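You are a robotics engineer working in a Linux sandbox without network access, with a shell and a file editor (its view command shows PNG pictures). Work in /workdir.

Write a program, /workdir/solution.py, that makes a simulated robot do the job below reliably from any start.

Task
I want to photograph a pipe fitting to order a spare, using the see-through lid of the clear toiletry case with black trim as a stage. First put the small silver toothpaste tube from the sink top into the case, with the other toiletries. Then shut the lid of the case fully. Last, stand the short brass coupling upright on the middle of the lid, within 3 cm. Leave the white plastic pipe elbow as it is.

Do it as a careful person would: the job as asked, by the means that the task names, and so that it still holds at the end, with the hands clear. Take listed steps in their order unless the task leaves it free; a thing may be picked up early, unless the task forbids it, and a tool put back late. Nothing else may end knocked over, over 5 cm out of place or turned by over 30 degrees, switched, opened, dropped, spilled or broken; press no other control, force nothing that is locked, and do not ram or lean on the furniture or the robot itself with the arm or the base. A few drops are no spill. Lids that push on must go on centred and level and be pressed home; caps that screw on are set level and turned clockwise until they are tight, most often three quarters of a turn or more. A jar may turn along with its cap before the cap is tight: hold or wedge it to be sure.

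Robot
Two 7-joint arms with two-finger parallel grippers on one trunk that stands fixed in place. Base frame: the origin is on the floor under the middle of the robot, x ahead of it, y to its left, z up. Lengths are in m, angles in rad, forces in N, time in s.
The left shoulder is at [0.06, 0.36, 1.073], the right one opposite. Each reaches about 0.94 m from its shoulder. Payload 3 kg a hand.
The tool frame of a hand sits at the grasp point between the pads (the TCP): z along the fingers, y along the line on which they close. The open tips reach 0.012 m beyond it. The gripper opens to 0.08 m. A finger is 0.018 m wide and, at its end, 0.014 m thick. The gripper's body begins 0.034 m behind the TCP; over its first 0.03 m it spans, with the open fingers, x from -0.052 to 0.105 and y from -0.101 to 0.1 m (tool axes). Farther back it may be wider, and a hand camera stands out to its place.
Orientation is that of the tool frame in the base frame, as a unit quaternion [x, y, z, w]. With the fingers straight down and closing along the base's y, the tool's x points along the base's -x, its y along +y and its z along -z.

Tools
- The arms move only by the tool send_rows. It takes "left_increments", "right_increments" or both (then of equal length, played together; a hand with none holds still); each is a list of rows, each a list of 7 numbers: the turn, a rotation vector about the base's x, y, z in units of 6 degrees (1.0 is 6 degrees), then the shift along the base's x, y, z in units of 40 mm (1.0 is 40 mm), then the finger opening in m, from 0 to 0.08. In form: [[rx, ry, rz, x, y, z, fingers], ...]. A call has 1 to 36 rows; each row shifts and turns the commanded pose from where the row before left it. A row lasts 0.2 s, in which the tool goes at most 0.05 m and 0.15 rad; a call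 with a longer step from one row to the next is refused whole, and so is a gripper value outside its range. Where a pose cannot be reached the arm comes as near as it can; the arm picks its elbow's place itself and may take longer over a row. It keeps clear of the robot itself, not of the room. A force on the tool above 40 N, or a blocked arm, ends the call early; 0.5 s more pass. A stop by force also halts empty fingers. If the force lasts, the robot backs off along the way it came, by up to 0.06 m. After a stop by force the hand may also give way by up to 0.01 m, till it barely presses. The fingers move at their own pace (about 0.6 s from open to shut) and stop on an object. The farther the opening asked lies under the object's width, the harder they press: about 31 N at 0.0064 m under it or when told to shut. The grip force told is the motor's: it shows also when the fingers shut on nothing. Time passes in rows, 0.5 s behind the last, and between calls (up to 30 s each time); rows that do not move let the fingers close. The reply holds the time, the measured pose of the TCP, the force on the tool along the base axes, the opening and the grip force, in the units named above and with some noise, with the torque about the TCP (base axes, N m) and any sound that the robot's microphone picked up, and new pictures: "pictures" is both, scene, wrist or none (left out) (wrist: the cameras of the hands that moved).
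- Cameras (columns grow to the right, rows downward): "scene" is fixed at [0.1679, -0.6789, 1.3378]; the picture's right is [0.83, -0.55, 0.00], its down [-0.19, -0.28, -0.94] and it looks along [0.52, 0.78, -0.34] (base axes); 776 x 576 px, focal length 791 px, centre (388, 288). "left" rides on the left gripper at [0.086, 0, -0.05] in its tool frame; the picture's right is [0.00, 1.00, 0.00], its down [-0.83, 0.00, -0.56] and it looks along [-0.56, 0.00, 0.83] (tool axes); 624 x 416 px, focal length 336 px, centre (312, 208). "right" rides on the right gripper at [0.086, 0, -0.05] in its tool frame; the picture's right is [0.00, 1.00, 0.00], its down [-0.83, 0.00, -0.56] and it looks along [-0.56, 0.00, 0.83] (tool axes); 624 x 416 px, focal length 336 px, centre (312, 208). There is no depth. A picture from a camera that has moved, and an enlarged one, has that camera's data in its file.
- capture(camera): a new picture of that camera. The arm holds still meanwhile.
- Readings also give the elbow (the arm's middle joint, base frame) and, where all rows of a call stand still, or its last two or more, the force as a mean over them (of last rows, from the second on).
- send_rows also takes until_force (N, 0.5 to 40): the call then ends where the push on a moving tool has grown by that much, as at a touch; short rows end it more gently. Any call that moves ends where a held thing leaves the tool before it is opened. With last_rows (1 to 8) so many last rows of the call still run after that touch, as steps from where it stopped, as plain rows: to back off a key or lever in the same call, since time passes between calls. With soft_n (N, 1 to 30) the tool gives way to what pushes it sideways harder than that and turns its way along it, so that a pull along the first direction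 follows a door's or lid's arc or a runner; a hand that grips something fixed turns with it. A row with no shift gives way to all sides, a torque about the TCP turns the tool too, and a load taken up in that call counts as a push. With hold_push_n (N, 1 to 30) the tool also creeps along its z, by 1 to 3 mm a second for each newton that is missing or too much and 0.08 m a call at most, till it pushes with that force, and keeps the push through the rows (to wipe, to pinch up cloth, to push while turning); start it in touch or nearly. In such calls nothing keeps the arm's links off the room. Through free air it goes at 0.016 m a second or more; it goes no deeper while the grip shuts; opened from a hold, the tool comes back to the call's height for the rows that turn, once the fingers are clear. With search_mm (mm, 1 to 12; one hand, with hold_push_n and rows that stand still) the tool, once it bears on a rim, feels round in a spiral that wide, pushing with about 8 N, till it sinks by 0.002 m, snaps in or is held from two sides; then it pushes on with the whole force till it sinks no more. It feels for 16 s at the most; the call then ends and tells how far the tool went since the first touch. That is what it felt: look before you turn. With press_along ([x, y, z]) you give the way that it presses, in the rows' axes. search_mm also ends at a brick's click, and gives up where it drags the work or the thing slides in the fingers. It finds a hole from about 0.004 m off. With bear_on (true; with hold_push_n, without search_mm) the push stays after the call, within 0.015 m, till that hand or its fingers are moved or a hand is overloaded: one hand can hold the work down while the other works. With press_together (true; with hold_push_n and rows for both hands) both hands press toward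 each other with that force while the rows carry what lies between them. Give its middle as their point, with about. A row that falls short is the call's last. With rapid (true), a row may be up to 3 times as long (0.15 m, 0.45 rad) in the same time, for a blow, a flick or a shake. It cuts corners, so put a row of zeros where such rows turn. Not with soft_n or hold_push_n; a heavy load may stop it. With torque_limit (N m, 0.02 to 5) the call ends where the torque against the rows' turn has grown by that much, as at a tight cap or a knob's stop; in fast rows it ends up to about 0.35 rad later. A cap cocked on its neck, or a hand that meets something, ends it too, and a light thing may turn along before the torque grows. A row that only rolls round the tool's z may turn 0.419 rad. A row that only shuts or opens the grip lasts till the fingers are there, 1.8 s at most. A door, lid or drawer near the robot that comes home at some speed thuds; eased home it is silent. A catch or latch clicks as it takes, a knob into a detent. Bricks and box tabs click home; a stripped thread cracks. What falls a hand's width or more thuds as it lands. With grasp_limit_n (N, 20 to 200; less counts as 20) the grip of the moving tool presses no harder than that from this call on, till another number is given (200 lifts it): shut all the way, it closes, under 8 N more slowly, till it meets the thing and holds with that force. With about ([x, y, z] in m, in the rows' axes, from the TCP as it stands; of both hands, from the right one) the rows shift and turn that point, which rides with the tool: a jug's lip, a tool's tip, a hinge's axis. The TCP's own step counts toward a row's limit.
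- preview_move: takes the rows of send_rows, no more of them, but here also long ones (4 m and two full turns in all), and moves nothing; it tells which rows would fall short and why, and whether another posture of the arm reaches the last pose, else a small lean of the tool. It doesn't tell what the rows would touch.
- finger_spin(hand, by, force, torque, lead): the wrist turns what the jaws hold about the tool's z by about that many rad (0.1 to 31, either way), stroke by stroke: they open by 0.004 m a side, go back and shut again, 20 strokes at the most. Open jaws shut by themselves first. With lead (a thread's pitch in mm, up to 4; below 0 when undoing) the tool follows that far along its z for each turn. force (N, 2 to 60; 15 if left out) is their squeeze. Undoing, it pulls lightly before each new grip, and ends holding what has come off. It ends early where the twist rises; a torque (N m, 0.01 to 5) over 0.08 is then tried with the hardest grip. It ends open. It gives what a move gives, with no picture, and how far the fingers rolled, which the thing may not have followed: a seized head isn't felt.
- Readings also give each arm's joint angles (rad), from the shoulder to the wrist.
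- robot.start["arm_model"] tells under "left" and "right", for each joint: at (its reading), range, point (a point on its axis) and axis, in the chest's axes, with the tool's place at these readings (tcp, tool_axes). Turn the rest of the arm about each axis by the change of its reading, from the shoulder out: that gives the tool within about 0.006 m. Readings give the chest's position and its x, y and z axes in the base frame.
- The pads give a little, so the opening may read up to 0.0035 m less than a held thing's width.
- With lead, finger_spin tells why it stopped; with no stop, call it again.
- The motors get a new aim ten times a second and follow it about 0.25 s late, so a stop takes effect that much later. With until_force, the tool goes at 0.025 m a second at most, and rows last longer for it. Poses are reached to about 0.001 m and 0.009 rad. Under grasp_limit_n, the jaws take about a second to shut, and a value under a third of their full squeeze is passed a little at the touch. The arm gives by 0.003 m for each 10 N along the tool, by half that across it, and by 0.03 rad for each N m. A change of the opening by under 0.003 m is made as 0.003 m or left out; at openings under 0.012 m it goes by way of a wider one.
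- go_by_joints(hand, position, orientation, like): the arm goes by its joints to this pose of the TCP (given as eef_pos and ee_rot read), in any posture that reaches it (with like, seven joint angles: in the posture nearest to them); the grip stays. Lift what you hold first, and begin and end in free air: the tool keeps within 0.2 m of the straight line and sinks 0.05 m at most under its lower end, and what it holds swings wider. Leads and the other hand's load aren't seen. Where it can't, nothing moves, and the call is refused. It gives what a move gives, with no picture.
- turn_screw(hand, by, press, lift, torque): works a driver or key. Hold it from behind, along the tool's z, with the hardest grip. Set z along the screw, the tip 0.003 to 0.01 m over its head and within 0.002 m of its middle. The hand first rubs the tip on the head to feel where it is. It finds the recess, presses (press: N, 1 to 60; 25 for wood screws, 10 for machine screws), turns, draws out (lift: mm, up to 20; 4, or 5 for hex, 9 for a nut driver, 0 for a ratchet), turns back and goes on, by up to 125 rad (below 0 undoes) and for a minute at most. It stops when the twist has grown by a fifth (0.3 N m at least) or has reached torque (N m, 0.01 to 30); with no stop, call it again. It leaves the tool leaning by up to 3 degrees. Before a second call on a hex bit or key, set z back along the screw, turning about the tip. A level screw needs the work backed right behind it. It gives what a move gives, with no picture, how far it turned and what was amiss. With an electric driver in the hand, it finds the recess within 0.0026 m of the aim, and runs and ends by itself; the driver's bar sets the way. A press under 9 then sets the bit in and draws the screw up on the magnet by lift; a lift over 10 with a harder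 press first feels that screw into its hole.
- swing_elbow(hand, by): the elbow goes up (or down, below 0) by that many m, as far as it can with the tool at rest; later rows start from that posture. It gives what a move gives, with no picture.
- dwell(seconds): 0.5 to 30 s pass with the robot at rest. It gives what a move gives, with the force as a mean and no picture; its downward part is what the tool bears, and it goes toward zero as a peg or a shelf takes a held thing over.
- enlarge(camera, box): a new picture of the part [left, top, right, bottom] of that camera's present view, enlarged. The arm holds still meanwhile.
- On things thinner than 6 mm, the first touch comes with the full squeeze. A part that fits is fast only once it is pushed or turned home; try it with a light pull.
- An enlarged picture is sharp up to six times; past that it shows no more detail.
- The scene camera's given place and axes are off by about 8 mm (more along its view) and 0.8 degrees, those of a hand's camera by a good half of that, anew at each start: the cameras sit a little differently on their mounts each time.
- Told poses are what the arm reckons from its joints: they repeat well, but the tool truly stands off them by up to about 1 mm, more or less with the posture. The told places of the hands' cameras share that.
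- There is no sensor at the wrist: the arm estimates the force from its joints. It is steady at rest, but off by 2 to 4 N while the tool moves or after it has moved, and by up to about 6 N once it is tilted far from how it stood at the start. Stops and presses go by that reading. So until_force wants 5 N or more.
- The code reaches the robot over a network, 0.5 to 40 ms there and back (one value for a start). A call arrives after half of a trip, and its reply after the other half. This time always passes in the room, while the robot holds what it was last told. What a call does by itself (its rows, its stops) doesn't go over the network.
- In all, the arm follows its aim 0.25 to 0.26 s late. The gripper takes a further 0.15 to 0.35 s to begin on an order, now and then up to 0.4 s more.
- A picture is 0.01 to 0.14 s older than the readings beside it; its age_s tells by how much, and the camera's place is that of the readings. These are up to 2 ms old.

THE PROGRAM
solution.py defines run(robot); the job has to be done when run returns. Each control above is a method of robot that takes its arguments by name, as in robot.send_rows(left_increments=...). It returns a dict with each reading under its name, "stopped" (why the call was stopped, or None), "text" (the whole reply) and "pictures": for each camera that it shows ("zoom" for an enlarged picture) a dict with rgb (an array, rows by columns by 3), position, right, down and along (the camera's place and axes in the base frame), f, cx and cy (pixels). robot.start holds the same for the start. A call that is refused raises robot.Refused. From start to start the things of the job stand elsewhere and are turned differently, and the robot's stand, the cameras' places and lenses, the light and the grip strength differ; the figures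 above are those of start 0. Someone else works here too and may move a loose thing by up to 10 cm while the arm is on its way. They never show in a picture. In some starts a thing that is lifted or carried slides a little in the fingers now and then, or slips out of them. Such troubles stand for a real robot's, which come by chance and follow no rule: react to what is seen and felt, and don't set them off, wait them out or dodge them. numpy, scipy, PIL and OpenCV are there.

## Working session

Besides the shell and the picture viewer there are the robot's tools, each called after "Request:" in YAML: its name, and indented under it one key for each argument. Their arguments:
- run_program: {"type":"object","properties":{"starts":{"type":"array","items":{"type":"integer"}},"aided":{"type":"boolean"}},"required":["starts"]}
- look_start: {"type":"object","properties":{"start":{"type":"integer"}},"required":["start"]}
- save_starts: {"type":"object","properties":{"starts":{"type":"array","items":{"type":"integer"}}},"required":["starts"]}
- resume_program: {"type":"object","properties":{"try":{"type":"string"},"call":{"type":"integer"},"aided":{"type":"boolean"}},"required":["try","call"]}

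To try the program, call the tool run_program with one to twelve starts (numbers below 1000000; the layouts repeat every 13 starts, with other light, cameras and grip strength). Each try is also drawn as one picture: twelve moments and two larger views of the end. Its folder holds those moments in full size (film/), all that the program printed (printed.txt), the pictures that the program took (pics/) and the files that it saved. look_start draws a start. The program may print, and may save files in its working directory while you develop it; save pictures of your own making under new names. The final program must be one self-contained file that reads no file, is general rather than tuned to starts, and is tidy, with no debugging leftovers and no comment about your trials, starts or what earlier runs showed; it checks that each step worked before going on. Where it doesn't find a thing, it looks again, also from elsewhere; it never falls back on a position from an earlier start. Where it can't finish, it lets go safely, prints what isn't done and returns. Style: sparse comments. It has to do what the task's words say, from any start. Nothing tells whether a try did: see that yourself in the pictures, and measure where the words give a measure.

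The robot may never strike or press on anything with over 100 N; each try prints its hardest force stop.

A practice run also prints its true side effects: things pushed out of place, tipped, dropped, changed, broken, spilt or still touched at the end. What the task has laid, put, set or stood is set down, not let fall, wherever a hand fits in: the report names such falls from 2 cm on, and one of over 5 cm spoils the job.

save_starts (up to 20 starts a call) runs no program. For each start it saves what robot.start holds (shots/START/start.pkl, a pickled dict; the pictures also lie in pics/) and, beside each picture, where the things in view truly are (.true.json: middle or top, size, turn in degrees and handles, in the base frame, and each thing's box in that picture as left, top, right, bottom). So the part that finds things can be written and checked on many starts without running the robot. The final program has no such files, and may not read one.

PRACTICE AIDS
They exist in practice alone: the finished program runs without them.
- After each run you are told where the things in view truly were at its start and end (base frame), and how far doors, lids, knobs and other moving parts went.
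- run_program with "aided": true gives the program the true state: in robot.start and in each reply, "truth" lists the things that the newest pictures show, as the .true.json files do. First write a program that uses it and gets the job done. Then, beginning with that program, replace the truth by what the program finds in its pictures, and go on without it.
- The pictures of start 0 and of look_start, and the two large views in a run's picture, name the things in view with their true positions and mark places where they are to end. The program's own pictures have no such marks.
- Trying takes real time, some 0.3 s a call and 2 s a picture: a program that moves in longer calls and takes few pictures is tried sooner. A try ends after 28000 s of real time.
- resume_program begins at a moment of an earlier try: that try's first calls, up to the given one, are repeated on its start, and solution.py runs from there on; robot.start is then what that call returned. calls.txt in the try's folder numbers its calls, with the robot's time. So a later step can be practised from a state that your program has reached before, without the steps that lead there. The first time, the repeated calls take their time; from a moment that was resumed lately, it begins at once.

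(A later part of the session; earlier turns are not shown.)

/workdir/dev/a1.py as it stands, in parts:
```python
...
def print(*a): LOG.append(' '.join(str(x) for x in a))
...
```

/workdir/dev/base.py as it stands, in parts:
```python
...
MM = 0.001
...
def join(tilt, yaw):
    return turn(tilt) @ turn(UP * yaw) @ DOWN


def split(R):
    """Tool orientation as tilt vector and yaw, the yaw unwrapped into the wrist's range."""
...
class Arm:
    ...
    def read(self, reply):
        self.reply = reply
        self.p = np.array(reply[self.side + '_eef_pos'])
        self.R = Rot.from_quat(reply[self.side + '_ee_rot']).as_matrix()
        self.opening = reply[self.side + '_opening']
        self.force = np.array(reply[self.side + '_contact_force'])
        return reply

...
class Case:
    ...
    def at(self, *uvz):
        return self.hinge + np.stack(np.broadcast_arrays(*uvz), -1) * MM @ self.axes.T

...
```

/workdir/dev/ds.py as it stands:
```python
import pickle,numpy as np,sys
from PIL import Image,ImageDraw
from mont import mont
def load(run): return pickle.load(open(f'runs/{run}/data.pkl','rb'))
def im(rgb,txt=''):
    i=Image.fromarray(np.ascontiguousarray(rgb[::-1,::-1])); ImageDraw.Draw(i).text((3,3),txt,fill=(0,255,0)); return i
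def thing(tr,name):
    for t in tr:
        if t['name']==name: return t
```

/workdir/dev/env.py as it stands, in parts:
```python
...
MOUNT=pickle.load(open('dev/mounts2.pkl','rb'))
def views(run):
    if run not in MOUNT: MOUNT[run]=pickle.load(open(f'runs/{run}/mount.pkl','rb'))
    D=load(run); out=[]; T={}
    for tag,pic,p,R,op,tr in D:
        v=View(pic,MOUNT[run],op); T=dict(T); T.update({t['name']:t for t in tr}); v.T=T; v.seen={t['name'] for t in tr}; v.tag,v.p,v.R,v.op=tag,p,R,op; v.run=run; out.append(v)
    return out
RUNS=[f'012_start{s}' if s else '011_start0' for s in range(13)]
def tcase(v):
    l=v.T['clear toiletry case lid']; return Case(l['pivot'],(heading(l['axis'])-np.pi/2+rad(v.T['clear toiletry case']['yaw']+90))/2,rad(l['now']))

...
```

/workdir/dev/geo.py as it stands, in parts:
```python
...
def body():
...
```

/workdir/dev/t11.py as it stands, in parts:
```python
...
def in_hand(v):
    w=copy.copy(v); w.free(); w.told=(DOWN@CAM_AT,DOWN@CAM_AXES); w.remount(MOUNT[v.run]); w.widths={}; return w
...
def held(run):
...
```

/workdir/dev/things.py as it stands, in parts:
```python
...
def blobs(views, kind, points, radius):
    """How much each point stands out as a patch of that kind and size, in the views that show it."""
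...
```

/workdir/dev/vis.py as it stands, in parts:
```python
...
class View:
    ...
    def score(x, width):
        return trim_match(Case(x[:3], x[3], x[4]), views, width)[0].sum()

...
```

View /tmp/b.png

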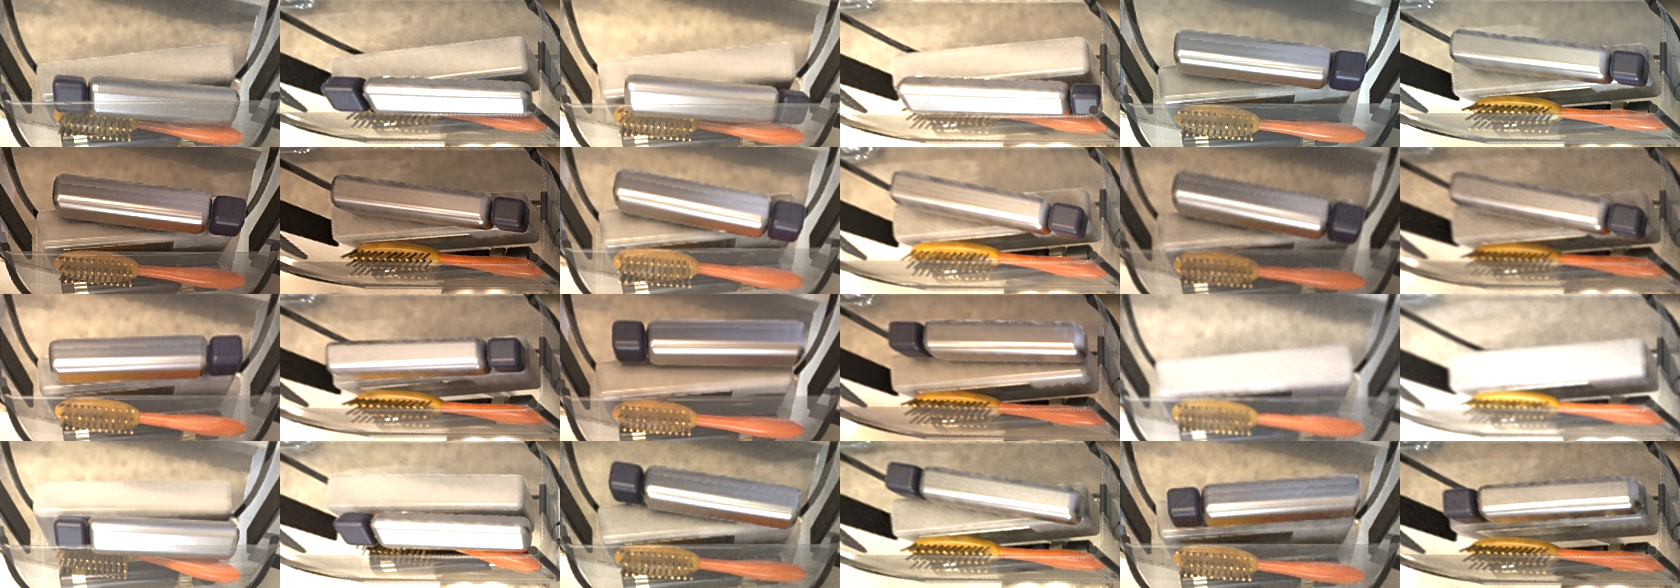

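```bash
cd /workdir; cat > /tmp/b.py <<'E'
exec(open('dev/env.py').read())
MOUNT['014_start3']=MOUNT[RUNS[3]]
def evidence(case,S):
    u,v,z=np.meshgrid(np.arange(-58,-7,4),np.arange(-84,85,4),np.arange(-84,-15,6),indexing='ij')
    P=case.at(u,v,z); return blobs(S,navy,P,0.012),blobs(S,cool,P,0.012)
def stat(a,b):
    cap=(a[0]-maximum_filter(b[0],3)); body=(a[1]-maximum_filter(b[1],3))
    return '%.2f %.2f (%.2f)'%(cap.max(),np.percentile(body.max((0,2)),50),a[0].max())
E={}
for run in RUNS+['014_start3','015_start21','015_start14','015_start8']:
    V=views(run)
    C=[v for v in V if v.tag=='case' or 'find_case<pack' in v.tag or v.tag=='case_views<find_case'][:2]
    N=[v for v in V if v.tag in('survey','case_views<survey')][-2:]
    a,b=evidence(tcase(C[0]),C),evidence(tcase(N[0]),N); E[run]=a,b
    print(run,stat(a,b),'  rev',stat(b,a))
print(stat(E['015_start21'][1],E['015_start8'][1]),stat(E['015_start8'][1],E['015_start21'][1]),stat(E['015_start14'][1],E['014_start3'][1]))
E
time python3 /tmp/b.py
cat > /tmp/a.py <<'E'
exec(open('dev/t11.py').read().split("if __name__")[0])
def refit(t,w):
    w.cover=np.ones(w.rgb.shape[:2],np.float32) if isinstance(t,Coupling) else None
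    starts=[type(t)(t.pose+[0,0,dz*MM,0,0]) for dz in range(8,-25,-1)]
    for width in(2,1): t.score([w],width)
    sc=np.array([s.score([w],1) for s in starts]); k=sc.argmax()
    return starts[k],sc[k],sc[8]
MOUNT['014_start3']=MOUNT[RUNS[3]]
for run in ['014_start3','015_start21','015_start14','015_start8']+RUNS:
    out=[]
    for v,t in held(run):
        t=type(t)(t.pose*[1,0,1,1,1]); a,s,s0=refit(t,in_hand(v)); d=a.pose-t.pose
        out.append('%s %3.0f %.2f/%.2f'%('C' if isinstance(t,Coupling) else 'cap' if t.yaw else 'tail',d[2]*1e3,s,s0))
    print(run[4:],' | '.join(out))
E
time python3 /tmp/a.py
```

```text
011_start0 0.54 0.30 (0.54)   rev 0.45 0.31 (0.44)
012_start1 0.26 0.22 (0.43)   rev 0.45 0.18 (0.39)
012_start2 0.50 0.10 (0.38)   rev 0.36 0.09 (0.44)
012_start3 0.52 0.15 (0.42)   rev 0.42 0.31 (0.39)
012_start4 0.48 0.17 (0.39)   rev 0.41 0.34 (0.38)
012_start5 0.46 0.22 (0.41)   rev 0.35 0.38 (0.41)
012_start6 0.56 0.17 (0.43)   rev 0.37 0.26 (0.40)
012_start7 0.55 0.16 (0.57)   rev 0.33 0.10 (0.44)
012_start8 1.00 0.28 (0.44)   rev 0.51 0.36 (0.40)
012_start9 0.55 0.16 (0.49)   rev 0.49 0.13 (0.46)
012_start10 1.11 0.22 (0.59)   rev 0.41 0.41 (0.42)
012_start11 0.59 0.21 (0.55)   rev 0.45 0.22 (0.40)
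012_start12 0.51 0.19 (0.41)   rev 0.39 0.30 (0.38)
014_start3 0.52 0.09 (0.42)   rev 0.18 0.09 (0.49)
015_start21 0.49 0.15 (0.53)   rev 0.09 0.06 (0.41)
015_start14 0.51 0.14 (0.45)   rev 0.18 0.07 (0.46)
015_start8 0.53 0.11 (0.50)   rev 0.10 0.07 (0.43)
0.13 0.01 (0.41) 0.03 0.03 (0.43) 0.12 0.04 (0.46)
start3 cap   8 0.03/-0.00 | C   1 0.80/0.80
start21 tail  -7 0.13/0.07 | tail  -8 0.11/0.05 | tail -24 0.05/0.03 | C   1 0.52/0.49 | C   1 0.55/0.45 | C   1 0.54/0.47
start14 cap   0 0.11/0.11 | cap   0 0.15/0.15 | cap   0 0.15/0.15 | C  -1 0.50/0.48 | C   0 0.50/0.50 | C   0 0.51/0.51
start8 tail  -6 0.03/0.00 | tail -22 0.05/0.03 | tail   2 0.12/0.07
start0 tail -19 0.04/0.00 | tail   1 0.08/0.04 | C   0 0.33/0.33 | C  -1 0.34/0.33
start1 cap   1 0.14/0.08 | cap   1 0.12/0.06 | C   0 0.39/0.39 | C   0 0.39/0.39
start2 cap   0 0.10/0.10 | cap   0 0.10/0.10 | C  -1 0.34/0.33 | C  -1 0.36/0.35
start3 cap   1 0.13/0.10 | cap   1 0.11/0.07 | C  -1 0.44/0.43
start4 cap   1 0.11/0.11 | cap   1 0.10/0.08 | C  -1 0.36/0.36 | C   1 0.37/0.37
start5 cap   3 0.10/0.02 | cap   0 0.10/0.10 | C   1 0.35/0.33 | C   1 0.38/0.35
start6 cap   1 0.11/0.11 | cap   0 0.11/0.11 | C  -1 0.29/0.29 | C  -1 0.31/0.30
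start7 tail  -1 0.05/-0.01 | tail -23 0.09/0.03 | C  -1 0.29/0.29 | C  -1 0.30/0.29
start8 C   0 0.40/0.40 | C  -1 0.41/0.40
start9 tail   0 0.06/0.06 | tail   0 0.08/0.08 | C  -1 0.34/0.33 | C   0 0.34/0.34
start10 tail -18 0.07/0.05 | tail   1 0.10/0.07 | C   0 0.50/0.50
start11 tail  -7 0.04/0.04 | tail   0 0.09/0.09
start12 cap   2 0.07/0.02 | cap   2 0.10/0.08 | C   0 0.39/0.39 | C   0 0.40/0.40
real	0m4.169s
user	0m3.879s
sys	0m0.210s

real	0m2.396s
user	0m2.168s
sys	0m0.268s
```

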